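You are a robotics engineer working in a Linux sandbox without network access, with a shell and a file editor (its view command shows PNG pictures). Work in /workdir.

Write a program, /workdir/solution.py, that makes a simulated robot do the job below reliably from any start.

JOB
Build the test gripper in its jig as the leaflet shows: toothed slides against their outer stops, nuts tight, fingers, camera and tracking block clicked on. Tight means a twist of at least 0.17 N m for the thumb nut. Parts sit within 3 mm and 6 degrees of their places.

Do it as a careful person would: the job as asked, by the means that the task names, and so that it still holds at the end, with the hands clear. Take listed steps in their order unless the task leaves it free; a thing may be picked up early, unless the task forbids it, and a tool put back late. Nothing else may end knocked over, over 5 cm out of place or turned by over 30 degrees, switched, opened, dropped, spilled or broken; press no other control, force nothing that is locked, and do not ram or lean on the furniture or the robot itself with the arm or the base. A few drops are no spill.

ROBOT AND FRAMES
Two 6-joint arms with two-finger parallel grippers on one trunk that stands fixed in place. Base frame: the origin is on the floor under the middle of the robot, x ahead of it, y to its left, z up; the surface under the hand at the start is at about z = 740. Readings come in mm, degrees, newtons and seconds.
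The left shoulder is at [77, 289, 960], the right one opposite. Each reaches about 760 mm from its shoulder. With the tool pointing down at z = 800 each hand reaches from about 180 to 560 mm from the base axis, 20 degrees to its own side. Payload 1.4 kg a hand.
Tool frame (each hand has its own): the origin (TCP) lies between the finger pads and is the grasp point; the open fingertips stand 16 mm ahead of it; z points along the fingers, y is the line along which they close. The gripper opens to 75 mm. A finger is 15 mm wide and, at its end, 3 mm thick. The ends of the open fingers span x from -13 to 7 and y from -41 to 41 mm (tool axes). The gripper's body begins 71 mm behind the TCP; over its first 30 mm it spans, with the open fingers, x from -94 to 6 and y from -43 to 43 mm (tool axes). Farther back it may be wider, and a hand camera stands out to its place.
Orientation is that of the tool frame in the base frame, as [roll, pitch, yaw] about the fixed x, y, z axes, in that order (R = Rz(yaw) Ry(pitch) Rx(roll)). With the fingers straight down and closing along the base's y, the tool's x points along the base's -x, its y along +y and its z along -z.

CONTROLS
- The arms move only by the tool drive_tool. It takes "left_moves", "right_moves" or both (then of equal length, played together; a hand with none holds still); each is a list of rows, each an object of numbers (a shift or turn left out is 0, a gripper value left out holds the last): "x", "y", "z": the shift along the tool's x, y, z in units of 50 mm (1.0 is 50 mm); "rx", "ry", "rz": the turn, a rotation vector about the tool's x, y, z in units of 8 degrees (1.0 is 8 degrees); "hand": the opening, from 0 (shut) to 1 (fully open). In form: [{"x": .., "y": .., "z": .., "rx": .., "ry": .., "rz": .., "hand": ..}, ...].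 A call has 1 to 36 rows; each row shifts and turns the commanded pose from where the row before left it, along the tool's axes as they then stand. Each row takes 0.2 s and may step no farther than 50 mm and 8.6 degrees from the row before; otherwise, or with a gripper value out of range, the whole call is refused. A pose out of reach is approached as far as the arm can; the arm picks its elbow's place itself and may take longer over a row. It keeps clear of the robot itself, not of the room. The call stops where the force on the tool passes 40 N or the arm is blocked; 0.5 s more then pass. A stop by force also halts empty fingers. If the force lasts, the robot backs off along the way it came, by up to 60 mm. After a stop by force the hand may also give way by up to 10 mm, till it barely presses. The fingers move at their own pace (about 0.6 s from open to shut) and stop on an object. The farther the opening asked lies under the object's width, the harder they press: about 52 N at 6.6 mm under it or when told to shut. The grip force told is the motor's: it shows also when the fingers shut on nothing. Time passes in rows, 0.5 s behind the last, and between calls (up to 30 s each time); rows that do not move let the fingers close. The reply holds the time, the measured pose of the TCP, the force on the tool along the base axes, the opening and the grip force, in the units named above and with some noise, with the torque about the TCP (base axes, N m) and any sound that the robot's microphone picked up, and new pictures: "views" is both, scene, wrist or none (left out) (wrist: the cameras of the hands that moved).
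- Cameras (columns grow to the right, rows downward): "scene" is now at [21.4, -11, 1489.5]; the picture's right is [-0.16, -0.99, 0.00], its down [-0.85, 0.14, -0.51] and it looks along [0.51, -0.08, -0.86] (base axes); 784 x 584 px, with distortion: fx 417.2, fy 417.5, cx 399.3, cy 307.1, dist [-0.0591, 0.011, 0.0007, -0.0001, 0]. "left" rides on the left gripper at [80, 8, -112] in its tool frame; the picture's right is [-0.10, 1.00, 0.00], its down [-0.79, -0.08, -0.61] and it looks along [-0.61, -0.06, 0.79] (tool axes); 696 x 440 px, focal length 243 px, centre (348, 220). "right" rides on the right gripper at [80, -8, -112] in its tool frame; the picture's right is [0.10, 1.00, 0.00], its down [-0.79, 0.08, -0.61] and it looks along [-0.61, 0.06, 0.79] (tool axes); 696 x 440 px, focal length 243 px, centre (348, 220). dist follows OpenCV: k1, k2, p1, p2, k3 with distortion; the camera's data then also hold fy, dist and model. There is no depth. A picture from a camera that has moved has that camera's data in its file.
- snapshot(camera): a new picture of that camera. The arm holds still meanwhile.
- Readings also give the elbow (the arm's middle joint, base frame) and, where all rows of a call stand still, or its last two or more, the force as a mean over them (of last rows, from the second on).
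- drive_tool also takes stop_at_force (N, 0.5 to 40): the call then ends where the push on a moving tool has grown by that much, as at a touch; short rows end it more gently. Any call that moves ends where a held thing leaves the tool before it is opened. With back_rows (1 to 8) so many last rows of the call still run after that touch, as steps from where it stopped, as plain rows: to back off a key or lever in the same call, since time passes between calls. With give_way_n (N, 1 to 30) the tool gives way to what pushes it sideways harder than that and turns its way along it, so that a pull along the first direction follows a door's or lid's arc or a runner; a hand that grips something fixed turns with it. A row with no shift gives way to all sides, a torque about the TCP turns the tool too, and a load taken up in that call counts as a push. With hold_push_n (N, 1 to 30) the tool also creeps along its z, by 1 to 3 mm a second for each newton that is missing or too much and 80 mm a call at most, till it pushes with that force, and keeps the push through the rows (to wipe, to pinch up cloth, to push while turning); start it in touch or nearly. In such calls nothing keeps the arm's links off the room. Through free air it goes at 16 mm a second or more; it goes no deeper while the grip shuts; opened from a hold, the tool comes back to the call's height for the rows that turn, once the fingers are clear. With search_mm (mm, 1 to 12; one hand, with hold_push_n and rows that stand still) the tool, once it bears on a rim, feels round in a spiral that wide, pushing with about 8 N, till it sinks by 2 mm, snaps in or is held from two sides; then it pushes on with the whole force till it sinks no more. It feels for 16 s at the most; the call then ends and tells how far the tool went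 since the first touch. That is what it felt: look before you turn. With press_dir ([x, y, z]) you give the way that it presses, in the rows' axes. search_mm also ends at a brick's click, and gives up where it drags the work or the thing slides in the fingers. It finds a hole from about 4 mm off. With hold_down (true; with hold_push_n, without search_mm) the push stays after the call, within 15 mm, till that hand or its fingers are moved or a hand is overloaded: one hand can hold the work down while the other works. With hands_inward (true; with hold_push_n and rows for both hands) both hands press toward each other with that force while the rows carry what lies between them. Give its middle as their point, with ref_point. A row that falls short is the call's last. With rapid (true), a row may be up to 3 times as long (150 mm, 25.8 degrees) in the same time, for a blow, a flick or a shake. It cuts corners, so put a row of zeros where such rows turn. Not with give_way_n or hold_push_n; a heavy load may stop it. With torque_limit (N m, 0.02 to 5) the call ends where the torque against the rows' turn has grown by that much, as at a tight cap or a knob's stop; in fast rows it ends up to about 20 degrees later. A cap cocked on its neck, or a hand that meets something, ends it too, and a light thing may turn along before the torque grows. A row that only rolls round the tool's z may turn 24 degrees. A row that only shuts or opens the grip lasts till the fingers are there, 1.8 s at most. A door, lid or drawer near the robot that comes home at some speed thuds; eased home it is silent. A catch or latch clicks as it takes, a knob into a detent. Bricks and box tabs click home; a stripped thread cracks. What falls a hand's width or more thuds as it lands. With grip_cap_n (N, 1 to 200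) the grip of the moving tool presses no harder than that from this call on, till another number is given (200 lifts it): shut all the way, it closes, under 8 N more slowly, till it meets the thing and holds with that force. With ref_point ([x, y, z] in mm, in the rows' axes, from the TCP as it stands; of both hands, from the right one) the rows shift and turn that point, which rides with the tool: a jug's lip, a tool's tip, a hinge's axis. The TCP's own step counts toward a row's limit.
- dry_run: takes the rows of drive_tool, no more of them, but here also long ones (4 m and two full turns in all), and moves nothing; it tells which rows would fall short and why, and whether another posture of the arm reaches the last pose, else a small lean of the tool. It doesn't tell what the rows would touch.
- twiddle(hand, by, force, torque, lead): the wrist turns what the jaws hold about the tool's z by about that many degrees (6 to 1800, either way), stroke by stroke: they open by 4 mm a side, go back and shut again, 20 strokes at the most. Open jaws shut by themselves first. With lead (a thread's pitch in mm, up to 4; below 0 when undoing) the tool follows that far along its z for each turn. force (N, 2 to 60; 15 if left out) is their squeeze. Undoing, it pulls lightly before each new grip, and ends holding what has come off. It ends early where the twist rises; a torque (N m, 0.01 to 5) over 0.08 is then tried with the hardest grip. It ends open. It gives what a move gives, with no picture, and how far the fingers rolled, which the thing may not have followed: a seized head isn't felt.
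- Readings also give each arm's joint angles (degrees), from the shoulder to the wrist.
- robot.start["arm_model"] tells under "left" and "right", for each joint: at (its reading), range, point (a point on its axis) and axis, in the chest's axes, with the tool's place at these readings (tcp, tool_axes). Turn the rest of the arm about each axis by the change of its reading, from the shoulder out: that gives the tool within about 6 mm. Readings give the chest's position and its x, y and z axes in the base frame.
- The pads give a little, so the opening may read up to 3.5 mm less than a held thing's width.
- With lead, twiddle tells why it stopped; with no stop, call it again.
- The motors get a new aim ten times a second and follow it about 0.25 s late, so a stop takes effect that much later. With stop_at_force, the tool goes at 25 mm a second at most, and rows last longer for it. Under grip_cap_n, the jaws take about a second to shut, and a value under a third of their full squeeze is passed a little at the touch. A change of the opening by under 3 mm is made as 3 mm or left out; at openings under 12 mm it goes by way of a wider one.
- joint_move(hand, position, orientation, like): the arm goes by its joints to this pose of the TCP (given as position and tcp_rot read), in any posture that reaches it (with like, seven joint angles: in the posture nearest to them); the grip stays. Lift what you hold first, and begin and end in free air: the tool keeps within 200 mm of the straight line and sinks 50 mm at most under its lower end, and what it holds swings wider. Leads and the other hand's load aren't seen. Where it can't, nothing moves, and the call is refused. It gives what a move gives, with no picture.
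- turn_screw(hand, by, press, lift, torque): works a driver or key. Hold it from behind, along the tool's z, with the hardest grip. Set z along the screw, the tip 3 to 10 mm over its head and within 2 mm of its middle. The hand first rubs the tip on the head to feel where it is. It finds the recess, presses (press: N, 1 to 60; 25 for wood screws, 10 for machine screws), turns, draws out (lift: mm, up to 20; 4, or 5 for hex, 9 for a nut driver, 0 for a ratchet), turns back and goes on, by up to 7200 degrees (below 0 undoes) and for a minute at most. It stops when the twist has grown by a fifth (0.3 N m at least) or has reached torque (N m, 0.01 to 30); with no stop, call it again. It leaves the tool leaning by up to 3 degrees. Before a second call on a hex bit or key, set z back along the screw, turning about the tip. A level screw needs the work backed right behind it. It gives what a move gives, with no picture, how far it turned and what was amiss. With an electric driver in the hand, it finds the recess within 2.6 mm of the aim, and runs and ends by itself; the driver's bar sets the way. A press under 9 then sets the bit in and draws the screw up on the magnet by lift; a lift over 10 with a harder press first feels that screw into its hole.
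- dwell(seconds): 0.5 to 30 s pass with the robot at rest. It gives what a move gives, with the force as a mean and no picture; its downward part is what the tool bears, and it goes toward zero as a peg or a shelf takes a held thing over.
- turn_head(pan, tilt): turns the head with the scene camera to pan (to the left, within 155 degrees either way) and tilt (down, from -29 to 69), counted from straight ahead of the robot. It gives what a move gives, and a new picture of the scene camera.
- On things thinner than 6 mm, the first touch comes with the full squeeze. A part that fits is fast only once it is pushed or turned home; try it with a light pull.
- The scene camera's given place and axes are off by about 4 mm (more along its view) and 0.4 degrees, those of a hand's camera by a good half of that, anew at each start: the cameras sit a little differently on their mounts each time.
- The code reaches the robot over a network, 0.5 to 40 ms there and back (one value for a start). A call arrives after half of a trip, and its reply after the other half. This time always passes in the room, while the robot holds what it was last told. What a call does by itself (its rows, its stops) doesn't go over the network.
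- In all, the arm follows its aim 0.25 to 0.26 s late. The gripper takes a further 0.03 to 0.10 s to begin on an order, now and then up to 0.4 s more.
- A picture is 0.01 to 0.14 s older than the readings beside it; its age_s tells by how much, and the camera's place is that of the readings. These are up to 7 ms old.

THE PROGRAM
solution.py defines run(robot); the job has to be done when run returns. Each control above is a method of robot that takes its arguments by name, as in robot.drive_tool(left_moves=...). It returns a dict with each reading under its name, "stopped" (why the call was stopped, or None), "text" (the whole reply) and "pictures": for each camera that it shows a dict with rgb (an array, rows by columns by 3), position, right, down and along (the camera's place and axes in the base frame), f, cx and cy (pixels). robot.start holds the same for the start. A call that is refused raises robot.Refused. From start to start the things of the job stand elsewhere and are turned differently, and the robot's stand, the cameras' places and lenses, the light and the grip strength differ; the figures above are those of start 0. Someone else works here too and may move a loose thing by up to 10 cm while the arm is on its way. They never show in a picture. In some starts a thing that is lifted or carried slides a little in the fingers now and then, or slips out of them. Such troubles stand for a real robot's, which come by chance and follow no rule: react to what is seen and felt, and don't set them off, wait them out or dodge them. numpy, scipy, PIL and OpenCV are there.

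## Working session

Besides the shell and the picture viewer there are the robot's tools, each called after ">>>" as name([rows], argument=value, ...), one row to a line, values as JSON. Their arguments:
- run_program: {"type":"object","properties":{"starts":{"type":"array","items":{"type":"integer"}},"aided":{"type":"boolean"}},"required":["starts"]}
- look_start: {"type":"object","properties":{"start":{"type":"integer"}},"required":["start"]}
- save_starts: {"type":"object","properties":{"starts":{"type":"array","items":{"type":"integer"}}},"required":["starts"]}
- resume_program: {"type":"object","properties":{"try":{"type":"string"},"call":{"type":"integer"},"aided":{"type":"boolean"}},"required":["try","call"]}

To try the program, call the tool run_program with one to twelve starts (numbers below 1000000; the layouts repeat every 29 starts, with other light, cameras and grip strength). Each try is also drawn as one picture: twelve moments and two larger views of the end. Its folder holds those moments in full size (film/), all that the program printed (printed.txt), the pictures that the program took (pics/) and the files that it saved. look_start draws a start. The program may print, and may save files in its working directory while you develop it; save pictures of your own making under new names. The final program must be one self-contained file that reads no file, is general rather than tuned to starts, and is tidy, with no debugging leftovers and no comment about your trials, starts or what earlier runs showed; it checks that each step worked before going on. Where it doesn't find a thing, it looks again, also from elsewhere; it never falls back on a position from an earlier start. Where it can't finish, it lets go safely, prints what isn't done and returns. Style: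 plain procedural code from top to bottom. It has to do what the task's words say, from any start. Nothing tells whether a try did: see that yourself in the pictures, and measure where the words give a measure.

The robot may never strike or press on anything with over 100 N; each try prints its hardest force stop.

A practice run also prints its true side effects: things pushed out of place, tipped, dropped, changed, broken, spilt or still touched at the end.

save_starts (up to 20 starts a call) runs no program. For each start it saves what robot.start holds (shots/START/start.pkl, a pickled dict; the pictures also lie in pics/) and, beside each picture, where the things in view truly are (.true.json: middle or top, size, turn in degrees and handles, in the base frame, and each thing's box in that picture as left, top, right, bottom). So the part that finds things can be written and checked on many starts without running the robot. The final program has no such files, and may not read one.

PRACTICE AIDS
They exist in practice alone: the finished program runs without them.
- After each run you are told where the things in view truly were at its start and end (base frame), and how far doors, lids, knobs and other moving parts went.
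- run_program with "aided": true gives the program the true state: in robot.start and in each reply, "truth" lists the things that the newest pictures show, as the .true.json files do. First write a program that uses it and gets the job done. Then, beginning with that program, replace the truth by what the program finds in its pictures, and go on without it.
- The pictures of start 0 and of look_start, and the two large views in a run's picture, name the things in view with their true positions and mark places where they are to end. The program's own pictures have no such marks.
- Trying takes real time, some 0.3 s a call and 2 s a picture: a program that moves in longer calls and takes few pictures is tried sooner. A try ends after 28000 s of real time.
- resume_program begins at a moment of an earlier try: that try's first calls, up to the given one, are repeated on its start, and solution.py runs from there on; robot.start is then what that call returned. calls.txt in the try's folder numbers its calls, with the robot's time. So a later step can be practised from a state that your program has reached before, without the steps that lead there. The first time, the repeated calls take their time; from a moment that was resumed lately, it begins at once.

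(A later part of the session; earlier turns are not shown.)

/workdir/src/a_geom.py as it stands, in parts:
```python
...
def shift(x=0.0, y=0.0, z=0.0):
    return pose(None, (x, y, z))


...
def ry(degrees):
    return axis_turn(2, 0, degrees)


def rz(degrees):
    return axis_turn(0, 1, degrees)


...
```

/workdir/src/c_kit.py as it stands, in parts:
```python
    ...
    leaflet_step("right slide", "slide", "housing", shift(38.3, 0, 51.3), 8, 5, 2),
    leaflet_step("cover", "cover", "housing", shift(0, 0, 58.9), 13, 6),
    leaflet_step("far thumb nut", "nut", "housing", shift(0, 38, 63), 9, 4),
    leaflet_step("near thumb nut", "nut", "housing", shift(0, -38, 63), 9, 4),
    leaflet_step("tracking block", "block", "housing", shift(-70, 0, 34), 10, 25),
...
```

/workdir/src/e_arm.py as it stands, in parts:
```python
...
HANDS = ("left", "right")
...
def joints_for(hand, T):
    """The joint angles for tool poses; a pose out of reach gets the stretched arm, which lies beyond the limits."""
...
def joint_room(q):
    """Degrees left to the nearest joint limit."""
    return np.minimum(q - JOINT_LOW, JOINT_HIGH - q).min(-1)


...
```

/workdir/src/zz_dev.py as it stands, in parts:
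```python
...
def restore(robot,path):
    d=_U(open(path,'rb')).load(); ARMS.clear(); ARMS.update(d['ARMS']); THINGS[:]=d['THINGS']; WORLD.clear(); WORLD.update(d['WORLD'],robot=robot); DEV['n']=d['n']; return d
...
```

```bash
cd /workdir && cat src/j_plan.py src/k_work.py
```

```text
# ---------------------------------------------------------------------------
# Planning grasps: which hand takes a part how, and where it is set down to be taken anew
# ---------------------------------------------------------------------------

PAD_DEPTHS = {4: 0.0, 8: 1.0, 11: 3.0, 14: 7.0}  # how far toward the fingertips the grip point lies, and its cost
STANDOFF, LIFT = 40.0, 30.0
REGRASP_COST = 25.0


def grasps(kind):
    """All ways to hold a part: the tool's poses in its frame, with grip frames, widths and costs."""
    if "grasps" not in KINDS[kind]:
        rows = [(shift(*point) @ turn_onto(Y_AXIS, axis) @ rz(flip) @ ry(angle), depth, width, cost + PAD_DEPTHS[depth])
                for point, axis, width, cost in KINDS[kind]["grips"] for flip in (0, 180)
                for angle in range(0, 360, 10) for depth in PAD_DEPTHS]
        grips, depths, widths, costs = (np.array(column) for column in zip(*rows))
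        tools = grips @ np.array([shift(1.5, 0, -depth) for depth in depths])
        KINDS[kind]["grasps"] = dict(tools=tools, grips=grips, widths=widths, costs=costs, fits={})
    return KINDS[kind]["grasps"]


def grasp_fits(kind, i):
    """Whether the hand can close on the part without meeting it anywhere else."""
    data = grasps(kind)
    if i not in data["fits"]:
        part = [(KINDS[kind]["shape"], np.eye(4))]
        data["fits"][i] = all(clearance(hand_shapes(data["tools"][i], data["widths"][i] + spare), part, 2.0) > 1.3
                              for spare in (4, 12))
    return data["fits"][i]


def standoff(tool):
    return shift(*STANDOFF * unit(UP - tool[:3, 2])) @ tool


def stance_costs(hand, kind, T, rise):
    """What each grasp costs with the part at a pose, from which it has to rise; infinite where the arm can't."""
    data = grasps(kind)
    tools, costs = T @ data["tools"], np.full(len(data["tools"]), np.inf)
    i = np.flatnonzero(tools[:, 2, 2] < 0.02)
    i = i[joint_room(joints_for(hand, tools[i])) > -8]
    i = i[apply(tools[i], HAND_CORNERS * [1, 0.5, 1])[..., 2].min(1) > TABLE + 0.5]
    q = np.array([readings_for(hand, shift(z=z) @ tools[i]) for z in (0, rise)])
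    room, stretch = joint_room(q).min(0), np.maximum(80 - q[..., 2].min(0), 0)
    lean = angle_between(tools[i, :3, 2], -UP)
    costs[i] = np.where(room > 5, (lean / 25) ** 2 + (np.maximum(18 - room, 0) / 3) ** 2 + (stretch / 17) ** 3, np.inf)
    return costs


def stance_opening(hand, kind, i, T, rise, around):
    """How wide the jaws may open with the part at a pose; None if the hand has no room there or on its way."""
    data, body = grasps(kind), KINDS[kind]["shape"]
    tool, width = T @ data["tools"][i], data["widths"][i]
    poses = [tool, between(tool, standoff(tool), 0.4), shift(z=rise / 2) @ tool, standoff(tool)]
    readings = readings_for(hand, np.array(poses))
    if joint_room(readings).min() < 2:
        return None
    for spare in (18, 12, 7):
        opening = min(width + spare, WIDE_OPEN)
        if (all(clearance(arm_shapes(hand, q, opening)[-7:], around, margin) >= margin
                for q, margin in zip(readings, (1.5, 2.5, 2.5, 6)))
                and all(clearance(hand_shapes(U, opening), [(body, T)], 1.0) > 0.8 for U in poses[1::2])):
            return opening
    return None


def free_spots(thing, count):
    """Clear places on the table to set a part down, one each near a few points that the hands reach well."""
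    table = things_of("table")[0]
    grid = np.array([[x, y, TABLE + 8] for x in np.arange(table["pose"][0, 3] - 300, 520, 15)
                     for y in np.arange(-420, 421, 15.0)])
    room = np.min([distance_to(body, apply(inverse(T), grid))
                   for body, T in thing_shapes(thing, table) + WORLD["clutter"]], 0) - thing["shape"]["reach"]
    costs = [np.where(room > 8, np.linalg.norm(grid[:, :2] - wish, axis=1) - 4 * np.minimum(room, 55), np.inf)
             for wish in ((370, 0), (390, -280), (390, 280))[:count]]
    return [grid[cost.argmin(), :2] for cost in costs if np.isfinite(cost.min())]


def cheapest_chain(costs, goals, usable):
    """The cheapest list of (hold, from, to) from place 0 to one of the goals. costs[place, hold] gets struck out
    where usable(place, hold) says no."""
    while True:
        left, levels = np.where(goals, 0, np.inf), []
        for _ in range(4 if len(costs) > 1 + goals.sum() else 1):
            onward = costs + left[:, None]
            through = costs + onward.min(0) + REGRASP_COST
            levels.append((through.argmin(1), onward.argmin(0)))
            left = np.where(goals, 0, through.min(1))
        if not np.isfinite(left[0]):
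            return None
        chain, place = [], 0
        for holds, places in levels[::-1]:
            if not goals[place]:
                chain.append((holds[place], place, places[holds[place]]))
                place = chain[-1][2]
        failed = next(((place, hold) for hold, *ends in chain for place in ends if not usable(place, hold)), None)
        if failed is None:
            return chain
        costs[failed] = np.inf


def plan_grasp(thing, seats, rise, shunned):
    """The next carry on a part's way to one of its seats, keeping off the grasps that have failed."""
    kind, data = thing["kind"], grasps(thing["kind"])
    count, around = len(data["tools"]), thing_shapes(thing) + WORLD["clutter"]
    basic = data["costs"].copy()
    for tool in shunned:
        basic += 15 * (angle_between(data["tools"][:, :3, 1:3].swapaxes(1, 2), tool[:3, 1:3].T).max(1) < 25)
    for regrasping in (False, True):
        places = [(place_of(thing), LIFT)] + [(seat, rise) for seat in seats]
        for spot in free_spots(thing, 3) if regrasping else []:
            places += [(shift(*spot, TABLE) @ rz(yaw) @ rest, LIFT) for rest in steady_poses(kind) for yaw in range(0, 360, 30)]
        goals = np.array([0 < i <= len(seats) for i in range(len(places))])
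        costs = np.array([np.concatenate([stance_costs(hand, kind, *place) + basic / 2 for hand in HANDS])
                          for place in places], np.float32)
        costs[goals] *= 2
        openings = {}

        def usable(place, hold):
            hand, i = HANDS[hold // count], hold % count
            if not grasp_fits(kind, i):
                costs[:, i::count] = np.inf
                return False
            if (place, hold) not in openings:
                openings[place, hold] = stance_opening(hand, kind, i, *places[place], around)
            return openings[place, hold] is not None

        chain = cheapest_chain(costs, goals, usable)
        if chain and (regrasping or costs[0, chain[0][0]] + costs[chain[0][2], chain[0][0]] < REGRASP_COST + 10):
            hold, _, end = chain[0]
            i = hold % count
            return dict(hand=HANDS[hold // count], tool=data["tools"][i], grip=data["grips"][i], width=data["widths"][i],
                        opening=openings[0, hold], release=openings[end, hold], to=places[end][0],
                        seat=end - 1 if goals[end] else None, chain=len(chain), cost=costs[0, hold] + costs[end, hold])
    raise Trouble(f"no way was found to grasp the {kind}")


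def steady_poses(kind):
    """The ways of lying that rest on a flat face."""
    return [rest for rest in resting_poses(kind) if np.abs(rest[2, :3]).max() > 0.999]


# ---------------------------------------------------------------------------
# Taking hold of a part, setting it down and letting go
# The joints trail their aim by friction. After a run-up they do so alike each time, so it can be allowed for.
# ---------------------------------------------------------------------------


def run_up(hand, near, goal, opening):
    """A joint offset from which every joint comes to near the way it goes on to the goal."""
    q, around = readings_for(hand, near), surroundings(hand)
    back = readings_for(hand, between(near, goal, -1 / gap(near, goal)[0])) - q
    for distance in (15, 25, 35):
        offset = np.where(back > 0, 1, -1) * np.maximum(distance * np.abs(back), 2 * SLACK + 0.3)
        offset = np.clip(q + offset, JOINT_LOW + 1, JOINT_HIGH - 1) - q
        if room_at(hand, q + offset, around, opening, 10.0) > 5:
            break
    return offset


def note_lag(hand, share=0.6):
    arm = ARMS[hand]
    arm["lag"] = share * (arm["q"] - aimed_at(hand)) + (1 - share) * arm.get("lag", 0)


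def line_up(hand, near, goal, opening=None):
    """Goes to near on the way to a goal, with a run-up, and notes the lag."""
    q = readings_for(hand, near)
    ARMS[hand]["run-up"] = run_up(hand, near, goal, opening)
    travel(hand, q + ARMS[hand]["run-up"], opening)
    move(hand, [q], NEAR)
    note_lag(hand, 1)


def close_in(hand, near, goal):
    """Goes back to repeat the run-up, and on through near to the goal."""
    arm, q = ARMS[hand], readings_for(hand, near)
    path = np.vstack([q, q + arm["run-up"], q, straight(hand, near, goal)])
    move(hand, path - arm["lag"], NEAR)


def go_straight(hand, goal, pace=NEAR):
    move(hand, straight(hand, place_of(hand), goal), pace)


def tool_for(thing, T):
    """The pose to ask of a hand so that the part it holds comes to a pose."""
    return T @ inverse(from_twist(ARMS[thing["parent"]]["errors"][JITTER]) @ thing["pose"])


def reach_for(thing, plan):
    """Sets the open jaws round a part."""
    hand, before = plan["hand"], place_of(thing)
    park(OTHER[hand])
    line_up(hand, standoff(before @ plan["tool"]), before @ plan["tool"], plan["opening"])
    look(hand)
    if not thing["seen"] or gap(before, place_of(thing))[0] > 6:
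        raise Trouble(f"the {thing['kind']} is not where it was")
    for allowed in (1.3, 1.8, 3.0):
        goal = place_of(thing) @ plan["tool"]
        close_in(hand, standoff(goal), goal)
        note_lag(hand)
        look(hand)
        say('  at grasp: miss',to_twist(inverse(place_of(thing) @ plan["tool"]) @ place_of(hand)),'lag',ARMS[hand]['lag'])
        miss = gap(place_of(thing) @ plan["tool"], place_of(hand))[0]
        if thing["seen"] is False or miss > 8:
            break
        if miss < allowed:
            return
    raise Trouble(f"the jaws did not get round the {thing['kind']}")


def grip(thing, plan):
    """Shuts the jaws on a part, which they centre and turn square to themselves."""
    hand = plan["hand"]
    set_jaws(hand, 0)
    say('  width',ARMS[hand]["opening"],plan["width"],DEV['last'][hand+'_grasp_force'])
    if not -5 < ARMS[hand]["opening"] - plan["width"] < 2.5:
        raise Trouble(f"the jaws did not close on the {thing['kind']} as planned")
    hand_over(thing, hand)
    loosen(thing, place_of(hand), [0.25, 3, 0.25, 4, 1, 4])
    frame = thing["pose"] @ plan["grip"]
    pinched = turn_onto(frame[:3, 1], Y_AXIS) @ frame
    pinched[:3, 3] = frame[:3, 3] * [1, 0, 1]
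    hold_to(thing, plan["grip"], pinched, [50, 0.3, 50, 1.5, 50, 1.5])
    if KINDS[thing["kind"]].get("rolls"):
        loosen(thing, place_of(thing), [0, 0, 0, 0, 0, 6])
    ARMS[hand]["width"] = ARMS[hand]["opening"]


def check_hold(thing):
    """Looks at the part in the hand; returns whether it has slid."""
    hand, before = thing["parent"], thing["pose"]
    look(hand)
    if ARMS[hand]["opening"] < ARMS[hand]["width"] - 3:
        raise Trouble(f"the {thing['kind']} slipped out of the hand")
    distance, angle = gap(before, thing["pose"])
    return distance > 1.5 or angle > 1.5


def pick(thing, plan):
    hand = plan["hand"]
    reach_for(thing, plan)
    grip(thing, plan)
    go_straight(hand, shift(z=plan["lift"]) @ place_of(hand))
    check_hold(thing)
    say('  in hand',thing['seen'],to_twist(plan["tool"] @ thing["pose"]),np.sqrt(np.diag(WORLD['cov'])[thing['slot']]))


def let_go(thing, opening, falls=0.0):
    """Opens the jaws, draws them back and looks at the part, which may fall by so much."""
    hand = thing["parent"]
    hand_over(thing, None)
    thing.pop("play", None)
    set_jaws(hand, opening)
    thing["pose"] = shift(z=-falls) @ thing["pose"]
    loosen(thing, np.eye(4), [0.7, 0.7, 0.7 + falls / 3, 1.5, 1.5, 1.5])
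    go_straight(hand, standoff(place_of(hand)))
    look(hand)


def set_down(thing, T, opening):
    """Stands a held part on the table."""
    hand = thing["parent"]
    for _ in range(3):
        line_up(hand, tool_for(thing, shift(z=15) @ T), tool_for(thing, T))
        if not check_hold(thing):
            break
    close_in(hand, tool_for(thing, shift(z=15) @ T), tool_for(thing, shift(z=-2.5) @ T))
    let_go(thing, opening)


# ---------------------------------------------------------------------------
# Fitting a part into its seat
# ---------------------------------------------------------------------------

HOVER, DIP = 9.0, 6.0  # how far above the work the run-up ends, and how far into it a first try goes
PECKS = [(0, 0), (0, 0), (-1.5, 0), (1.5, 0), (0, 1.2), (0, -1.2), (-3, 0), (3, 0), (-1.5, 1.2), (1.5, -1.2),
         (-1.5, -1.2), (1.5, 1.2)]  # along and across the camera's line of sight, along which it judges worst


def seat_of(step, turn=np.eye(4)):
    return place_of(WORLD["built"][step["on"]]) @ step["seat"] @ turn


def miss_of(thing, step):
    """How a part stands as against the nearest of its seats: a shift and a turn in the seat's axes."""
    return min((to_twist(inverse(seat) @ place_of(thing)) for seat in seat_of(step, alike(step["kind"]))),
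               key=lambda twist: length(twist[3:]))


def loaded(hand, q, point, force, torque=(0, 0, 0)):
    """The aim with which an arm that is held at q bears on a point with a force and a torque, in base axes."""
    rates = joint_rates(hand, true_frames(hand, q), point)
    torques = np.degrees(rates[:3].T @ force) / 1000 + rates[3:].T @ torque
    return q + torques * (1 / STIFFNESS + np.maximum(ARMS[hand]["errors"][SAG], 0))


def enter(thing, step, turn, peck):
    """One try at starting a held part into its seat; returns whether it went in."""
    hand, entry = thing["parent"], step["entry"]

    def at(height):
        return tool_for(thing, shift(*peck, height) @ seat_of(step, turn))

    for allowed in (0.8, 1.0, 1.3, 2.0, 3.0):
        close_in(hand, at(entry + HOVER), at(entry + 4))
        note_lag(hand)
        check_hold(thing)
        say('  hover',peck,miss_of(thing,step),ARMS[hand]['lag'])
        if length((place_of(thing) - shift(*peck) @ seat_of(step))[:2, 3]) < allowed:
            break
    depth = min(DIP, entry)
    move(hand, straight(hand, place_of(hand), at(entry - depth)) - ARMS[hand]["lag"], NEAR)
    check_hold(thing)
    say('  dip',miss_of(thing,step))
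    return miss_of(thing, step)[2] < entry - depth / 2


def bear_down(thing, step, turn, height, force):
    """Leads a held part down to a height over its seat and pushes it there, then takes the load off."""
    hand = thing["parent"]
    goal = tool_for(thing, shift(z=height - 1) @ seat_of(step, turn))
    path = straight(hand, place_of(hand), goal) - ARMS[hand]["lag"]
    move(hand, path, NEAR)
    say('  down',miss_of(thing,step),ARMS[hand]['force'])
    if force:
        move(hand, [loaded(hand, path[-1], place_of(thing)[:3, 3], -force * UP)], NEAR)
        say('  pushed',miss_of(thing,step),ARMS[hand]['force'])
        move(hand, [loaded(hand, path[-1], place_of(thing)[:3, 3], -1.0 * UP)], TRAVEL)
    check_hold(thing)
    say('  eased',miss_of(thing,step),ARMS[hand]['force'])


def lowest_hold(thing, step, turn, opening):
    """How far over its seat a part has to be let go for the jaws to stay clear of the work."""
    around = thing_shapes()
    for height in np.arange(0, step["drop"], 1.0):
        tool = shift(z=height) @ seat_of(step, turn) @ inverse(thing["pose"])
        if all(clearance(jaw_shapes(tool, width), around, 1.0) > 0.7 for width in (ARMS[thing["parent"]]["opening"], opening)):
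            return height
    return step["drop"]


def put_in(thing, step, plan):
    """Fits a held part into its seat and lets go of it."""
    hand, turn = thing["parent"], alike(step["kind"])[plan["seat"]]
    for _ in range(3):
        near = tool_for(thing, shift(z=step["entry"] + HOVER + 3) @ seat_of(step, turn))
        line_up(hand, near, shift(z=-10) @ near)
        if not check_hold(thing):
            break
    sight = rz(heading((place_of(thing) - place_of(hand) @ CAMERA_MOUNT[hand])[:, 3]))[:2, :2]
    for peck in PECKS:
        if enter(thing, step, turn, sight @ peck):
            height = lowest_hold(thing, step, turn, plan["release"])
            thing["play"] = [0, 0, 3, 0, 0, 0]
            for force in (0, step["push"]):
                bear_down(thing, step, turn, height, force)
                if miss_of(thing, step)[2] < height + 2.5:
                    return let_go(thing, plan["release"], max(0.0, miss_of(thing, step)[2]))
            go_straight(hand, tool_for(thing, shift(z=step["entry"] + HOVER) @ seat_of(step, turn)))
            del thing["play"]
    raise Trouble(f"the {step['label']} does not go in")


def is_seated(thing, step):
    miss = miss_of(thing, step)
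    say('  seated?',thing['seen'],miss)
    return bool(thing["seen"]) and length(miss[:2]) < 2 and abs(miss[2]) < 1.5 and length(miss[3:]) < 3.5


def build_on(thing, step):
    """Notes a part as part of the work."""
    mate = WORLD["built"][step["on"]]
    hand_over(thing, mate)
    seat = min(step["seat"] @ alike(step["kind"]), key=lambda seat: gap(seat, thing["pose"])[1])
    hold_to(thing, np.eye(4), seat, [0.3, 0.3, 0.3, 0.4, 0.4, 0.7])
    WORLD["built"][step["label"]] = thing
    loosen(WORLD["housing"], np.eye(4), [0.3, 0.3, 0.03, 0.05, 0.05, 0.2])


def fetch(step, shunned):
    """Picks up a part for a step in a way that lets it be fitted; returns it with the plan."""
    for _ in range(5):
        seats = list(shift(z=step["drop"]) @ seat_of(step, alike(step["kind"])))
        parts = [thing for thing in things_of(step["kind"]) if thing["parent"] is None]
        for thing in parts:
            if thing["kind"] == "pinion":
                find_bore(thing)
        plans = [(plan_grasp(thing, seats, step["entry"] + 25 - step["drop"], shunned), thing) for thing in parts]
        plan, thing = min(plans, key=lambda pair: pair[0]["cost"] + REGRASP_COST * pair[0]["chain"])
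        plan["lift"] = LIFT
        say(step['label'],brief(plan))
        pick(thing, plan)
        if plan["seat"] is not None:
            return thing, plan
        set_down(thing, plan["to"], plan["release"])
        say('  set down',thing['seen'],to_twist(inverse(plan['to'])@place_of(thing)))
    raise Trouble(f"the {step['label']} could not be taken in a useful way")
```

```bash
cd /workdir && cat src/zz_dev.py x/main.py mk o build.sh w/v.py w/dev.py x/8.py
```

```text
# ======== development harness (not part of the final program) ========
import pickle, time, os, sys, traceback
np.set_printoptions(suppress=True,precision=2,linewidth=200,legacy='1.25')
DEV=dict(n=0,out=None,views=0,log=[],t0=time.time(),time=0,keep=False)
def say(*a):
    if DEV['out'] is None: DEV['out']=open('out.txt','w')
    print(f"[{DEV['n']} t{DEV['time']:.0f} r{time.time()-DEV['t0']:.0f}]",*a,file=DEV['out'],flush=True)
_call=call
def call(control,driven=(),**k):
    r=_call(control,driven,**k); DEV['n']+=1; DEV['time']=r.get('time',DEV['time'])
    if r.get('truth') is not None: DEV['truth']=r['truth']
    extra=[l for l in r['text'].split('\n') if l and not l.startswith(('time','left_','right_','chest','head pan')) and 'joints allow a turn' not in l]
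    if control!='snapshot' and (extra or r['stopped']): say('  TEXT',r['stopped'],extra)
    DEV['last']=r
    return r
def state():
    return dict(ARMS=ARMS,THINGS=[{k:v for k,v in t.items()} for t in THINGS] and THINGS,WORLD={k:v for k,v in WORLD.items() if k!='robot'},n=DEV['n'])
class _P(pickle.Pickler):
    def persistent_id(s,o):
        if isinstance(o,dict) and 'probes' in o:
            return next((k for k in KINDS if KINDS[k]['shape'] is o),None)
class _U(pickle.Unpickler):
    def persistent_load(s,k): return KINDS[k]['shape']
def checkpoint(name,**extra):
    _P(open(f'ck_{name}.pkl','wb')).dump(dict(state(),**extra)); say('CHECKPOINT',name,'call',DEV['n'])
def restore(robot,path):
    d=_U(open(path,'rb')).load(); ARMS.clear(); ARMS.update(d['ARMS']); THINGS[:]=d['THINGS']; WORLD.clear(); WORLD.update(d['WORLD'],robot=robot); DEV['n']=d['n']; return d
_look=look
def look(camera):
    before=list(THINGS); v=_look(camera)
    gone=[t['kind'] for t in before if not any(t is u for u in THINGS)]
    say('  look',camera,' '.join(DEV.pop('ms',[])),('GONE '+str(gone)) if gone else '')
    DEV['views']+=1
    S=blockers(v); names=[next((k for k in KINDS if KINDS[k]['shape'] is b),None) for b,T in S]
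    pickle.dump(dict(camera=camera,C=camera_located(v)[0],told=v['told'],f=v['f'],centre=v['centre'],things=[(n,T) for n,(b,T) in zip(names,S) if n],
        hands={h:(place_of(h),ARMS[h]['opening']) for h in HANDS},png=cv2.imencode('.jpg',v['rgb'],[1,96,cv2.IMWRITE_JPEG_SAMPLING_FACTOR,0x111111])[1]),open(f"v{DEV['n']:04d}.pkl",'wb'))
    return v
_fit_located=fit_located
def fit_located(*a,**k):
    f=_fit_located(*a,**k); DEV['fit']=f; return f
_measure=measure
def measure(view,thing,*a,**k):
    r=_measure(view,thing,*a,**k); f=DEV['fit']
    if f and (view['camera']!='scene' or not r): DEV.setdefault('ms',[]).append(f"{thing['kind'][:4]}{'' if r else '?' if r is None else '!'}{f['met']*100:.0f}"+(f"/{f['surprise']:.0f}" if f['surprise']>9 else ''))
    return r
_recognise=recognise
def recognise(view,patch):
    t0=time.time(); t=_recognise(view,patch)
    say('  recognise',patch['place'].round(),round(patch['area']),patch['colours'],'->',t and (t['kind'],t['pose'][2,:3].round(2)),round(time.time()-t0,1)); return t
def report():
    for h in HANDS: say(h,'\n',ARMS[h]['errors'][:4])
    for t in THINGS: say(t['kind'],middle_of(t).round(1),round(heading(place_of(t)[:3,0]),1),place_of(t)[2,:3])
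def rel(thing,step):
    H=WORLD['housing']; T,rates=relative(located(H),located(thing))
    seat=min(step['seat']@alike(step['kind']),key=lambda S:gap(S,T)[1])
    return f"miss {to_twist(inverse(seat)@T)} sd {np.sqrt(np.diag(rates@WORLD['cov']@rates.T))} F {ARMS[thing['parent']]['force'] if is_held(thing) else ''}"
def brief(p):
    T=p['to']@p['tool']; return f"plan {p['hand']} chain {p['chain']} cost {float(p['cost']):.1f} w {p['width']} {p['opening']} {p['release']} grip {p['grip'][:3,3]} tcp {p['tool'][:3,3]} lean {angle_between(T[:3,2],-UP):.0f} q {readings_for(p['hand'],T).round()}"
def steps_from(first,last):
    for i in range(first,last):
        step=STEPS[i]
        thing,plan=fetch(step,[])
        checkpoint(f'held{i}',plan=plan)
        put_in(thing,step,plan)
        if not is_seated(thing,step): raise Trouble('not seated')
        build_on(thing,step)
        checkpoint(f'done{i}')
def setup(robot):
    begin(robot)
    for h in HANDS: move(h,[raised(h,ARMS[h]['q'],40),parked(h)],TRAVEL)
    call('turn_head',pan=0,tilt=57)
    find_workplace()
    for h in HANDS: calibrate(h)
    take_stock()
    find_card()
    checkpoint('stock')
    report()
#!/bin/bash
# mk 'python statements' : dev build whose run() executes them
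cd /workdir; (cat x/main.py; echo "def run(robot):"; echo "    try:"; echo "$1" | sed 's/^/        /'; echo "    except Exception: say(traceback.format_exc())") > x/tmp.py; ./build.sh x/tmp.py
#!/bin/bash
# o [run-prefix] [width]: out.txt after the stock checkpoint, without look lines unless L=1
d=$(ls -d /workdir/runs/${1}* | tail -1); echo $d
if grep -q 'CHECKPOINT stock' $d/out.txt; then sed -n '/CHECKPOINT stock/,$p' $d/out.txt; else cat $d/out.txt; fi | grep -v '^ \[\|\] \(left\|right\) $\|\] [a-z]* \[[- 0-9.]*\] [-0-9.]* \[' | { if [ -z "$L" ]; then grep -v '   look '; else cat; fi; } | cut -c1-${2:-220}
#!/bin/bash
# usage: build.sh [experiment.py]  -> solution.py (dev build when an experiment is given)
cd /workdir
if [ -n "$1" ]; then cat src/[a-z]_*.py src/zz_dev.py "$1" > solution.py; else cat src/[a-z]_*.py > solution.py; fi
python3 -m py_compile solution.py && wc -l solution.py
"""v.py RUN kind half n1 n2 ... : zoomed views (raw on top, overlay below); RUN may be 20 or 20_0"""
exec(open('/workdir/w/load.py').read())
def run_dir(run):
    a=str(run).split('_'); return sorted(glob.glob(f'/workdir/runs/{int(a[0]):03d}_start'+(a[1] if len(a)>1 else '*')))[0]
def load_view(run,n):
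    d=pickle.load(open(f'{run_dir(run)}/v{int(n):04d}.pkl','rb'))
    rgb=cv2.imdecode(d['png'],1)
    v=dict(rgb=rgb,smooth=cv2.GaussianBlur(rgb.astype(np.float32),(0,0),0.6),f=d['f'],centre=d['centre'],told=d['told'],fields={},camera=d['camera'])
    back=inverse(d['C']); S=[(KINDS[k]['shape'],T) for k,T in d['things']]; names=[k for k,T in d['things']]
    for h,(T,o) in d['hands'].items():
        for b,U in hand_shapes(T,o)[:3]: S.append((b,back@U)); names.append('hand')
    return v,S,names,d
if __name__=='__main__':
    run,kind,half=sys.argv[1],sys.argv[2],float(sys.argv[3]); top=[];bot=[]; ns=[a for a in sys.argv[4:] if a!='raw']
    px=min(520,1500//len(ns))
    for n in ns:
        v,S,names,d=load_view(run,n)
        items=[(b,T,[p for j,p in enumerate(S) if j!=i]) for i,(b,T) in enumerate(S) if names[i] not in('table','leaflet')]
        if kind=='tcp': c=(inverse(d['C'])@d['hands'][d['camera']][0]@shift(z=12))[:3,3]
        else: c=min([apply(T,b['centre']) for (b,T),k in zip(S,names) if k==kind],key=length)
        top.append(draw(v,items,c,half,px,dots=False)); bot.append(draw(v,items,c,half,px))
    grid(top+([] if 'raw' in sys.argv else bot),len(ns),'a',ns+ns)
exec(open('/workdir/w/load.py').read())
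exec(compile(open('/workdir/src/zz_dev.py').read().replace("open('out.txt','w')","sys.stdout"),'zz','exec'))
def rows_to(h,qs,**k):
    arm=ARMS[h]; aims=[arm['aim']]+list(link_frames(h,np.array(qs))[6])
    rows=[dict(zip(("x", "y", "z", "rx", "ry", "rz"), (to_twist(inverse(a) @ b) / ROW_UNITS).tolist())) for a,b in zip(aims,aims[1:])]
    for i in range(0,len(rows),36): r=call('drive_tool',[h],**{h+'_moves':rows[i:i+36]},**k)
    arm['aim']=aims[-1]; return r
def run(robot):
    d=restore(robot,'/workdir/runs/027_start0/ck_done2.pkl'); step=STEPS[3]
    try:
        thing,plan=fetch(step,[]); checkpoint('held3',plan=plan)
        hand=plan['hand']; turn=alike('pinion')[plan['seat']]; entry=12; arm=ARMS[hand]
        def at(height,peck=(0,0)): return tool_for(thing, shift(*peck, height) @ seat_of(step, turn))
        line_up(hand,at(entry+12),at(entry)); check_hold(thing)
        for k in range(24):
            for allowed in (0.8,1,1.3,2):
                close_in(hand,at(entry+9),at(entry+4)); note_lag(hand); check_hold(thing); m=miss_of(thing,step)
                if length(m[:2])<allowed: break
            q=lambda z: readings_for(hand,at(z))-arm['lag']; mid=''
            if k%3==0: rows_to(hand,[q(entry-6)]*2)
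            if k%3==1: rows_to(hand,[q(z) for z in np.linspace(entry+3,entry-6,8)])
            if k%3==2:
                rows_to(hand,[q(z) for z in np.linspace(entry+3,entry-1.5,5)]); mid=miss_of(thing,step)[:3]
                rows_to(hand,list(np.linspace(q(entry-1.5),loaded(hand,q(entry-1.5),place_of(thing)[:3,3],-2.5*UP),5)))
            say('V',k%3,m[:3],mid,miss_of(thing,step)[:3],'IN' if miss_of(thing,step)[2]<entry-3 else '')
        say(thing['pose'])
    except Exception: say(traceback.format_exc())
```

```bash
cd /workdir && ls; ls runs | tail -20; cat w/load.py; cat w/r.py; tail -30 runs/031_start0/out.txt | cut -c1-200; cat runs/031_start0/printed.txt | tail -30
```

```text
__pycache__
build.sh
mk
o
old
pics
runs
shots
solution.py
src
start0
w
x
013_start1
014_start1
015_start1
016_start1
017_start1
018_start1
019_start1
020_start0
020_start2
021_start2
022_start2
023_start0
024_start0
025_start0
026_start0
027_start0
028_start0
029_start0
030_start0
031_start0
import sys,pickle,time,glob
for _f in sorted(glob.glob('/workdir/src/[a-z]_*.py'))+['/workdir/w/viz.py']: exec(compile(open(_f).read(),_f,'exec'),globals())
np.set_printoptions(suppress=True,precision=2,linewidth=170)
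"""r.py RUN kind z x0 x1 y0 y1 gain n1 n2.. : the plane z of a thing's frame, rectified, with mm ticks"""
__name__='x'; exec(open('/workdir/w/v.py').read())
run,kind=sys.argv[1:3]; z,x0,x1,y0,y1,gain=map(float,sys.argv[3:9]); ns=sys.argv[9:]
s=min(1500/len(ns)/(x1-x0),800/(y1-y0)); ims=[]
for n in ns:
    v,S,names,d=load_view(run,n); T=min([T for (b,T),k in zip(S,names) if k==kind],key=lambda T:length(T[:3,3]))
    X,Y=np.meshgrid(x0+np.arange(int((x1-x0)*s))/s,y1-np.arange(int((y1-y0)*s))/s)
    P=project(v,apply(T,np.c_[X.ravel(),Y.ravel(),np.full(X.size,z)])).reshape(*X.shape,2).astype('float32')
    im=cv2.remap(v['rgb'],P,None,cv2.INTER_CUBIC); im=(255*np.clip(im/255*gain,0,1)**.8).astype('uint8')
    for x in np.arange(np.ceil(x0/5)*5,x1,5):
        for y in np.arange(np.ceil(y0/5)*5,y1,5): cv2.circle(im,(int((x-x0)*s),int((y1-y)*s)),2 if x%10==0 and y%10==0 else 1,(255,0,0),-1)
        if x%10==0: cv2.putText(im,f'{x:.0f}',(int((x-x0)*s)-8,im.shape[0]-4),0,.4,(0,255,0),1)
    for y in np.arange(np.ceil(y0/10)*10,y1,10): cv2.putText(im,f'{y:.0f}',(2,int((y1-y)*s)+4),0,.4,(0,255,0),1)
    ims.append(im)
grid(ims,len(ns),'a',ns)
[210 t356 r55]   look right cove82 bloc76 
[212 t359 r57]   look right cove82 bloc78 
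[212 t359 r57]   at grasp: miss [ 1.26 -0.72 -2.6  -0.12  0.14 -0.21] lag [-0.51 -0.4   0.3   0.27 -0.47 -0.64]
[214 t362 r58]   look right cove83 bloc78 
[214 t362 r58]   at grasp: miss [-0.95  2.11  0.04 -0.06  0.04  0.11] lag [-0.36 -0.38  0.19  0.36 -0.42 -0.45]
[216 t365 r59]   look right cove83 bloc79 
[216 t365 r59]   at grasp: miss [-0.59  0.79 -1.02 -0.09 -0.09  0.12] lag [-0.33 -0.49  0.25  0.4  -0.45 -0.35]
[217 t367 r60]   width 21.9 22.7 51.8
[219 t368 r61]   look right cove71 bloc77 
[219 t368 r61]   in hand True [-0.3  -0.51 -1.39 -0.57  0.33 -0.13] [0.21 0.31 0.36 0.26 0.23 0.3 ]
[219 t368 r61] CHECKPOINT held6 call 219
[222 t375 r64]   look right hous65 jig68 rack74 deck74 cove78 slid77 slid67 pini56 
[224 t377 r66]   look right hous62 jig70 rack70 deck73 cove78 slid81 pini?44 
[224 t377 r66]   hover [0. 0.] [ 0.1   0.77 20.25  0.24  0.09 -0.02] [-0.3   0.02 -0.62  0.48 -0.35 -0.36]
[226 t379 r68]   look right hous65 jig71 rack68 deck78 cove79 slid65 slid67 
[226 t379 r68]   dip [-0.37 -0.06  8.92  0.18 -0.04 -0.02]
[227 t380 r69]   down [-0.37  0.17  2.19  0.33  0.01  0.05] [4.7 2.3 2.6]
[228 t380 r70]   look right hous61 jig70 rack70 deck72 cove70 slid62 slid68 nut82 
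[228 t380 r70]   eased [-0.41  0.09  1.83  0.24 -0.06  0.01] [4.7 2.3 2.6]
[231 t384 r72]   look right hous63 jig67 rack75 deck75 cove72 slid67 slid69 
[231 t384 r72]   seated? True [-0.25  0.02  1.51 -0.12 -0.14 -0.01]
[231 t384 r72] Traceback (most recent call last):
  File "solution.py", line 2197, in run
    d=restore(robot,'/workdir/runs/030_start0/ck_done3.pkl'); steps_from(4,7)
                                                              ~~~~~~~~~~^^^^^
  File "solution.py", line 2182, in steps_from
    if not is_seated(thing,step): raise Trouble('not seated')
                                  ^^^^^^^^^^^^^^^^^^^^^^^^^^^
<run_path>.Trouble: not seated
```

View /workdir/start0/pics/000_scene.png

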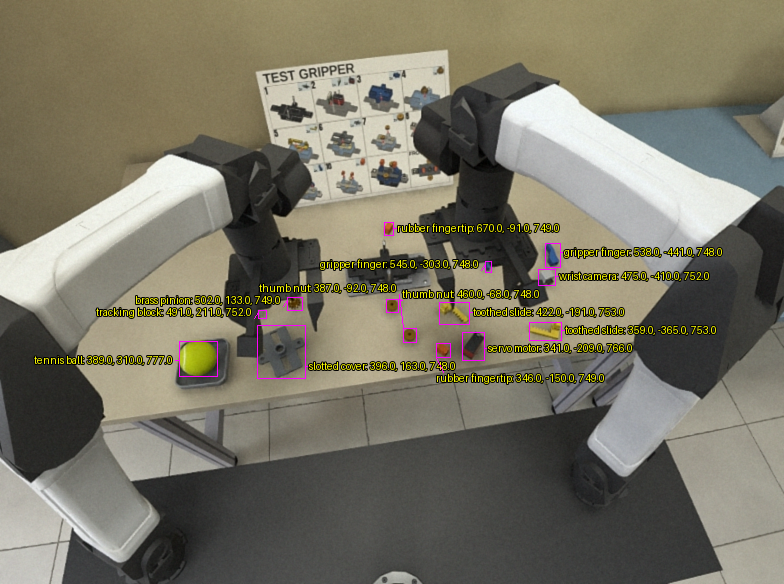

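```bash
cd /workdir && ls pics old | head -40; ls runs/031_start0 | head -30; python3 - <<'E'
import json,glob
d=json.load(open(glob.glob('/workdir/shots/0/pics/*scene*.true.json')[0]))
for t in (d if isinstance(d,list) else d.get('things',d)): print(t)
E
```

```text
old:
e1.py
e2.py
e3.py
e4.py
e5.py
kin0.py
x0.py
x1.py

pics:
calls.txt
ck_done4.pkl
ck_done5.pkl
ck_held4.pkl
ck_held5.pkl
ck_held6.pkl
film
film.png
out.txt
pics
printed.txt
solution.py
v0158.pkl
v0160.pkl
v0162.pkl
v0165.pkl
v0168.pkl
v0170.pkl
v0172.pkl
v0174.pkl
v0176.pkl
v0178.pkl
v0180.pkl
v0183.pkl
v0186.pkl
v0188.pkl
v0190.pkl
v0193.pkl
v0196.pkl
v0198.pkl
{'name': 'servo motor', 'centre': [341.0, -209.0, 766.0], 'size': [40.0, 22.0, 53.0], 'yaw': 135.0, 'tilt': 0, 'foot_top_z': [740.0, 793.0], 'box': [462, 332, 484, 360]}
{'name': 'driver card', 'centre': [615.0, -264.0, 762.0], 'size': [8.0, 40.0, 35.0], 'yaw': -90.0, 'tilt': 3, 'foot_top_z': [745.0, 780.0]}
{'name': 'guide deck', 'centre': [688.0, 214.0, 752.0], 'size': [100.0, 96.0, 25.0], 'yaw': -138.0, 'tilt': 0, 'foot_top_z': [740.0, 765.0]}
{'name': 'brass pinion', 'centre': [502.0, 133.0, 749.0], 'size': [28.0, 28.0, 19.0], 'yaw': -148.0, 'tilt': 0, 'foot_top_z': [740.0, 759.0], 'box': [287, 297, 302, 310]}
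{'name': 'toothed slide', 'centre': [422.0, -191.0, 753.0], 'size': [58.0, 28.0, 26.0], 'yaw': 32.0, 'tilt': 0, 'foot_top_z': [740.0, 766.0], 'box': [439, 302, 469, 324]}
{'name': 'toothed slide', 'centre': [359.0, -365.0, 753.0], 'size': [58.0, 28.0, 26.0], 'yaw': -116.0, 'tilt': 0, 'foot_top_z': [740.0, 766.0], 'box': [529, 322, 561, 340]}
{'name': 'slotted cover', 'centre': [396.0, 163.0, 748.0], 'size': [100.0, 96.0, 16.0], 'yaw': 18.0, 'tilt': 0, 'foot_top_z': [740.0, 756.0], 'box': [257, 325, 305, 378]}
{'name': 'rubber fingertip', 'centre': [346.0, -150.0, 749.0], 'size': [14.0, 22.0, 19.0], 'yaw': -43.0, 'tilt': 0, 'foot_top_z': [740.0, 759.0], 'box': [436, 343, 450, 357]}
{'name': 'rubber fingertip', 'centre': [670.0, -91.0, 749.0], 'size': [14.0, 22.0, 19.0], 'yaw': -125.0, 'tilt': 0, 'foot_top_z': [740.0, 759.0], 'box': [384, 222, 393, 235]}
{'name': 'thumb nut', 'centre': [460.0, -68.0, 748.0], 'size': [25.0, 25.0, 16.0], 'yaw': -145.0, 'tilt': 0, 'foot_top_z': [740.0, 756.0], 'box': [386, 299, 398, 312]}
{'name': 'gripper finger', 'centre': [545.0, -303.0, 748.0], 'size': [22.0, 16.0, 54.0], 'yaw': -102.0, 'tilt': 90, 'foot_top_z': [740.0, 756.0], 'box': [485, 261, 491, 272]}
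{'name': 'thumb nut', 'centre': [387.0, -92.0, 748.0], 'size': [25.0, 25.0, 16.0], 'yaw': 98.0, 'tilt': 0, 'foot_top_z': [740.0, 756.0], 'box': [403, 328, 416, 342]}
{'name': 'gripper finger', 'centre': [538.0, -441.0, 748.0], 'size': [22.0, 16.0, 54.0], 'yaw': 98.0, 'tilt': 90, 'foot_top_z': [740.0, 756.0], 'box': [545, 243, 560, 267]}
{'name': 'wrist camera', 'centre': [475.0, -410.0, 752.0], 'size': [24.0, 24.0, 30.0], 'yaw': 175.0, 'tilt': 90, 'foot_top_z': [740.0, 764.0], 'box': [538, 269, 555, 285]}
{'name': 'tracking block', 'centre': [491.0, 211.0, 752.0], 'size': [24.0, 24.0, 24.0], 'yaw': 39.0, 'tilt': 0, 'foot_top_z': [740.0, 764.0], 'box': [258, 310, 266, 318]}
{'name': 'tennis ball', 'centre': [389.0, 310.0, 777.0], 'size': [66.0, 66.0, 66.0], 'yaw': -92.0, 'tilt': 0, 'foot_top_z': [744.0, 810.0], 'box': [179, 341, 217, 376]}
```

```bash
cd /workdir && sed -i 's/shift(0, 0, 58.9), 13, 6)/shift(0, 0, 59.5), 12.5, 6)/; s/shift(0, 38, 63), 9, 4/shift(0, 38, 63.6), 8.4, 4/; s/shift(0, -38, 63), 9, 4/shift(0, -38, 63.6), 8.4, 4/' src/c_kit.py && sed -i 's/abs(miss\[2\]) < 1.5 and/abs(miss[2]) < 2.2 and/' src/k_work.py && ./mk "d=restore(robot,'/workdir/runs/031_start0/ck_held6.pkl'); plan=d['plan']; thing=held_by(plan['hand']); step=STEPS[6]
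put_in(thing,step,plan); is_seated(thing,step); build_on(thing,step); checkpoint('done6')
step=STEPS[7]; thing,plan=fetch(step,[]); checkpoint('held7',plan=plan)
hand, turn = thing['parent'], alike('nut')[plan['seat']]
near = tool_for(thing, shift(z=step['entry'] + HOVER + 3) @ seat_of(step, turn))
line_up(hand, near, shift(z=-10) @ near); check_hold(thing)
say(enter(thing,step,turn,np.zeros(2))); checkpoint('on7',plan=plan)"
```

```text
2204 solution.py
```

>>> resume_program(try="031_start0", call=219)

```text
start 0: the program ran to its end; ended at 413 s after 33 calls; force stops 0; side effects: gr nut0 is still touched; picture: runs/032_start0/film.png
truly, at the start (base frame, mm): servo motor middle [341.0, -209.0, 766.0], turned 135.0 degrees; driver card middle [615.0, -264.0, 762.0], turned -90.0 degrees; guide deck middle [688.0, 214.0, 752.0], turned -138.0 degrees; brass pinion middle [502.0, 133.0, 749.0], turned -148.0 degrees; toothed slide middle [422.0, -191.0, 753.0], turned 32.0 degrees; toothed slide middle [359.0, -365.0, 753.0], turned -116.0 degrees; slotted cover middle [396.0, 163.0, 748.0], turned 18.0 degrees; rubber fingertip middle [346.0, -150.0, 749.0], turned -43.0 degrees; rubber fingertip middle [670.0, -91.0, 749.0], turned -125.0 degrees; thumb nut middle [460.0, -68.0, 748.0], turned -145.0 degrees; gripper finger middle [545.0, -303.0, 748.0], turned -102.0 degrees; thumb nut middle [387.0, -92.0, 748.0], turned 98.0 degrees; gripper finger middle [538.0, -441.0, 748.0], turned 98.0 degrees; wrist camera middle [475.0, -410.0, 752.0], turned 175.0 degrees; tracking block middle [491.0, 211.0, 752.0], turned 39.0 degrees; tennis ball middle [389.0, 310.0, 777.0], turned -92.0 degrees
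truly, at the end (base frame, mm): guide deck middle [545.0, -70.0, 787.0], turned -89.0 degrees; brass pinion middle [545.0, -70.0, 800.0], turned 179.0 degrees; toothed slide middle [553.0, -53.0, 804.0], turned 91.0 degrees; toothed slide middle [538.0, -87.0, 804.0], turned -89.0 degrees; slotted cover middle [545.0, -70.0, 807.0], turned -90.0 degrees; rubber fingertip middle [346.0, -150.0, 749.0], turned -43.0 degrees; rubber fingertip middle [670.0, -91.0, 749.0], turned -125.0 degrees; thumb nut middle [583.0, -70.0, 818.0], turned -114.0 degrees; gripper finger middle [545.0, -303.0, 748.0], turned -102.0 degrees; thumb nut middle [387.0, -92.0, 748.0], turned 98.0 degrees; tracking block middle [491.0, 211.0, 752.0], turned 39.0 degrees; gripper housing middle [545.0, -70.0, 779.0], turned -90.0 degrees; gripper leaflet middle [880.0, -62.0, 873.0], turned -87.0 degrees; tennis ball middle [389.0, 310.0, 777.0], turned -92.0 degrees; small grey dish middle [389.0, 310.0, 750.0], turned -92.0 degrees
```

```bash
cd /workdir && L=1 ./o
```

```text
/workdir/runs/032_start0
[222 t374 r26]   look right hous64 jig66 rack75 deck76 cove79 slid77 slid51 pini50 
[224 t377 r28]   look right hous64 jig71 rack74 deck74 cove79 slid80 pini?41 
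[224 t377 r28]   hover [0. 0.] [ 0.87  0.46 17.28  0.22  0.13 -0.19] [-0.33  0.08 -0.65  0.49 -0.37 -0.44]
[226 t380 r30]   look right hous66 jig70 rack70 deck73 cove79 slid76 pini?44 
[226 t380 r30]   hover [0. 0.] [-0.23 -0.09 16.34 -0.05 -0.    0.03] [-0.33  0.09 -0.65  0.48 -0.38 -0.48]
[228 t381 r31]   look right hous65 jig72 rack76 deck78 cove79 slid69 slid66 
[228 t381 r31]   dip [-0.34  0.11  7.32  0.06 -0.06  0.  ]
[229 t382 r32]   down [-0.21  0.28  0.7   0.09 -0.03  0.03] [0.  0.6 1.6]
[230 t382 r33]   look right hous64 jig69 rack72 deck75 cove70 slid65 slid71 nut82 
[230 t382 r33]   eased [-0.32  0.2   0.8   0.01 -0.04  0.  ] [0.  0.6 1.6]
[233 t386 r35]   look right hous64 jig65 rack75 deck74 cove73 slid65 slid74 
[233 t386 r35]   seated? True [-0.35 -0.01  0.82 -0.11 -0.07  0.  ]
[233 t386 r35] CHECKPOINT done6 call 233
[233 t386 r36] far thumb nut plan right chain 1 cost 10.4 w 25 43 43 grip [ 0.   0.  11.5] tcp [-6.57  1.76 20.28] lean 30 q [23. 51. 69. 26. 85. -3.]
[236 t391 r37]   look right hous69 jig72 rack66 deck74 cove78 slid64 nut82 nut84 
[238 t394 r39]   look right hous48 jig65 rack69 deck77 cove62 nut80 nut82 
[238 t394 r39]   at grasp: miss [ 2.91 -0.92  0.7   0.27  0.2   0.21] lag [-0.1  -0.35  0.1  -0.11  0.13 -0.06]
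[240 t398 r40]   look right hous52 jig68 rack67 deck78 cove76 nut81 nut83 
[240 t398 r40]   at grasp: miss [ 1.32 -0.74 -0.05  0.15  0.35 -0.16] lag [-0.15 -0.31  0.02  0.14 -0.01 -0.21]
[241 t400 r41]   width 23.7 25 52.7
[243 t401 r42]   look right hous76 jig70 rack70 deck76 cove74 nut81 nut75 
[243 t401 r42]   in hand True [ 1.39 -0.35  0.87 -0.01 -0.32 -0.  ] [0.42 0.3  0.37 0.87 0.67 1.47]
[243 t401 r42] CHECKPOINT held7 call 243
[246 t406 r44]   look right hous61 jig64 rack?25 deck74 cove73 slid52 slid52 tip89 nut83 
[248 t409 r46]   look right hous60 jig65 rack46 deck76 cove73 slid53 slid54 tip89 nut86 
[248 t409 r46]   hover [0. 0.] [ 1.03 -0.15 13.13 -0.15 -0.32 -0.1 ] [-0.33  0.01 -0.43  0.5  -0.5  -0.45]
[250 t412 r47]   look right hous63 jig65 rack54 deck75 cove73 slid56 slid55 tip89 nut86 
[250 t412 r47]   hover [0. 0.] [ 0.31 -0.08 13.11 -0.3  -0.04 -0.06] [-0.27  0.02 -0.46  0.54 -0.33 -0.42]
[252 t413 r49]   look right hous59 jig66 rack68 deck75 cove74 slid62 slid55 tip86 nut81 
[252 t413 r49]   dip [ 1.5  -0.39  6.38 -0.25 -0.27 -0.18]
[252 t413 r49] False
[252 t413 r49] CHECKPOINT on7 call 252
```

```bash
cd /workdir
cat > w/n1.py <<'E'
exec(open('/workdir/w/dev.py').read())
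import json
d=restore(None,'/workdir/runs/032_start0/ck_on7.pkl')
H=[]
for k in range(29):
    t=json.load(open(glob.glob(f'/workdir/shots/{k}/pics/*scene*.true.json')[0]))
    t=t if isinstance(t,list) else t['things']
    H+= [x['centre'][:2] for x in t if 'housing' in x['name']]
print(H)
for c in [(445,0),(500,0),(545,-70),(595,0),(595,60),(595,130)]:
  for y in (38,-38):
    out=[]
    for hand in HANDS:
      seat=shift(c[0]+y,c[1],740+65)
      for tilt in range(-30,70,10):
        U=shift(z=11.5)@ry(180-tilt)@shift(1.5,0,-4)
        psi=np.arange(-180,180,5.)
        q=joints_for(hand,seat@rz(psi)@U)
        ok=(joint_room(q)>8)&(q[:,2]>50)
        best=0;run=0
        for o in np.r_[ok,ok]:
            run=run+1 if o else 0; best=max(best,run)
        out.append((hand[0],tilt,min(360,5*best)))
    print(c,y,[o for o in out if o[2]>20])
E
python3 w/n1.py
```

```text
[[495.0, 30.0], [545.0, -70.0], [495.0, -20.0], [495.0, 80.0], [495.0, -20.0], [495.0, -70.0], [545.0, 80.0], [495.0, 80.0], [495.0, -20.0], [545.0, -20.0], [495.0, -20.0], [495.0, -20.0], [495.0, -70.0], [495.0, 30.0], [495.0, 80.0], [445.0, 130.0], [495.0, -20.0]]
(445, 0) 38 [('l', 20, 125), ('l', 30, 150), ('l', 40, 155), ('l', 50, 155), ('l', 60, 155), ('r', 20, 125), ('r', 30, 150), ('r', 40, 155), ('r', 50, 155), ('r', 60, 155)]
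(445, 0) -38 [('l', -30, 40), ('l', -20, 45), ('l', -10, 55), ('l', 0, 105), ('l', 10, 225), ('l', 20, 215), ('l', 30, 205), ('l', 40, 195), ('l', 50, 180), ('l', 60, 170), ('r', -30, 40), ('r', -20, 45), ('r', -10, 55), ('r', 0, 105), ('r', 10, 225), ('r', 20, 215), ('r', 30, 205), ('r', 40, 195), ('r', 50, 180), ('r', 60, 170)]
(500, 0) 38 [('l', 30, 80), ('l', 40, 120), ('l', 50, 130), ('l', 60, 135), ('r', 30, 80), ('r', 40, 120), ('r', 50, 130), ('r', 60, 135)]
(500, 0) -38 [('l', -30, 25), ('l', -20, 25), ('l', -10, 25), ('l', 20, 170), ('l', 30, 170), ('l', 40, 170), ('l', 50, 165), ('l', 60, 160), ('r', -30, 25), ('r', -20, 25), ('r', -10, 25), ('r', 20, 170), ('r', 30, 170), ('r', 40, 170), ('r', 50, 165), ('r', 60, 160)]
(545, -70) 38 [('l', 50, 65), ('l', 60, 95), ('r', 30, 70), ('r', 40, 110), ('r', 50, 125), ('r', 60, 130)]
(545, -70) -38 [('l', 30, 45), ('l', 40, 105), ('l', 50, 115), ('l', 60, 125), ('r', -30, 25), ('r', -20, 25), ('r', -10, 25), ('r', 20, 170), ('r', 30, 170), ('r', 40, 170), ('r', 50, 160), ('r', 60, 160)]
(595, 0) 38 [('l', 50, 60), ('l', 60, 90), ('r', 50, 60), ('r', 60, 90)]
(595, 0) -38 [('l', 30, 45), ('l', 40, 100), ('l', 50, 120), ('l', 60, 125), ('r', 30, 45), ('r', 40, 100), ('r', 50, 120), ('r', 60, 125)]
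(595, 60) 38 [('l', 40, 40), ('l', 50, 90), ('l', 60, 110), ('r', 60, 60)]
(595, 60) -38 [('l', 30, 105), ('l', 40, 125), ('l', 50, 135), ('l', 60, 140), ('r', 40, 55), ('r', 50, 95), ('r', 60, 110)]
(595, 130) 38 [('l', 40, 80), ('l', 50, 105), ('l', 60, 120)]
(595, 130) -38 [('l', 20, 105), ('l', 30, 140), ('l', 40, 150), ('l', 50, 150), ('l', 60, 150), ('r', 50, 45), ('r', 60, 80)]
```

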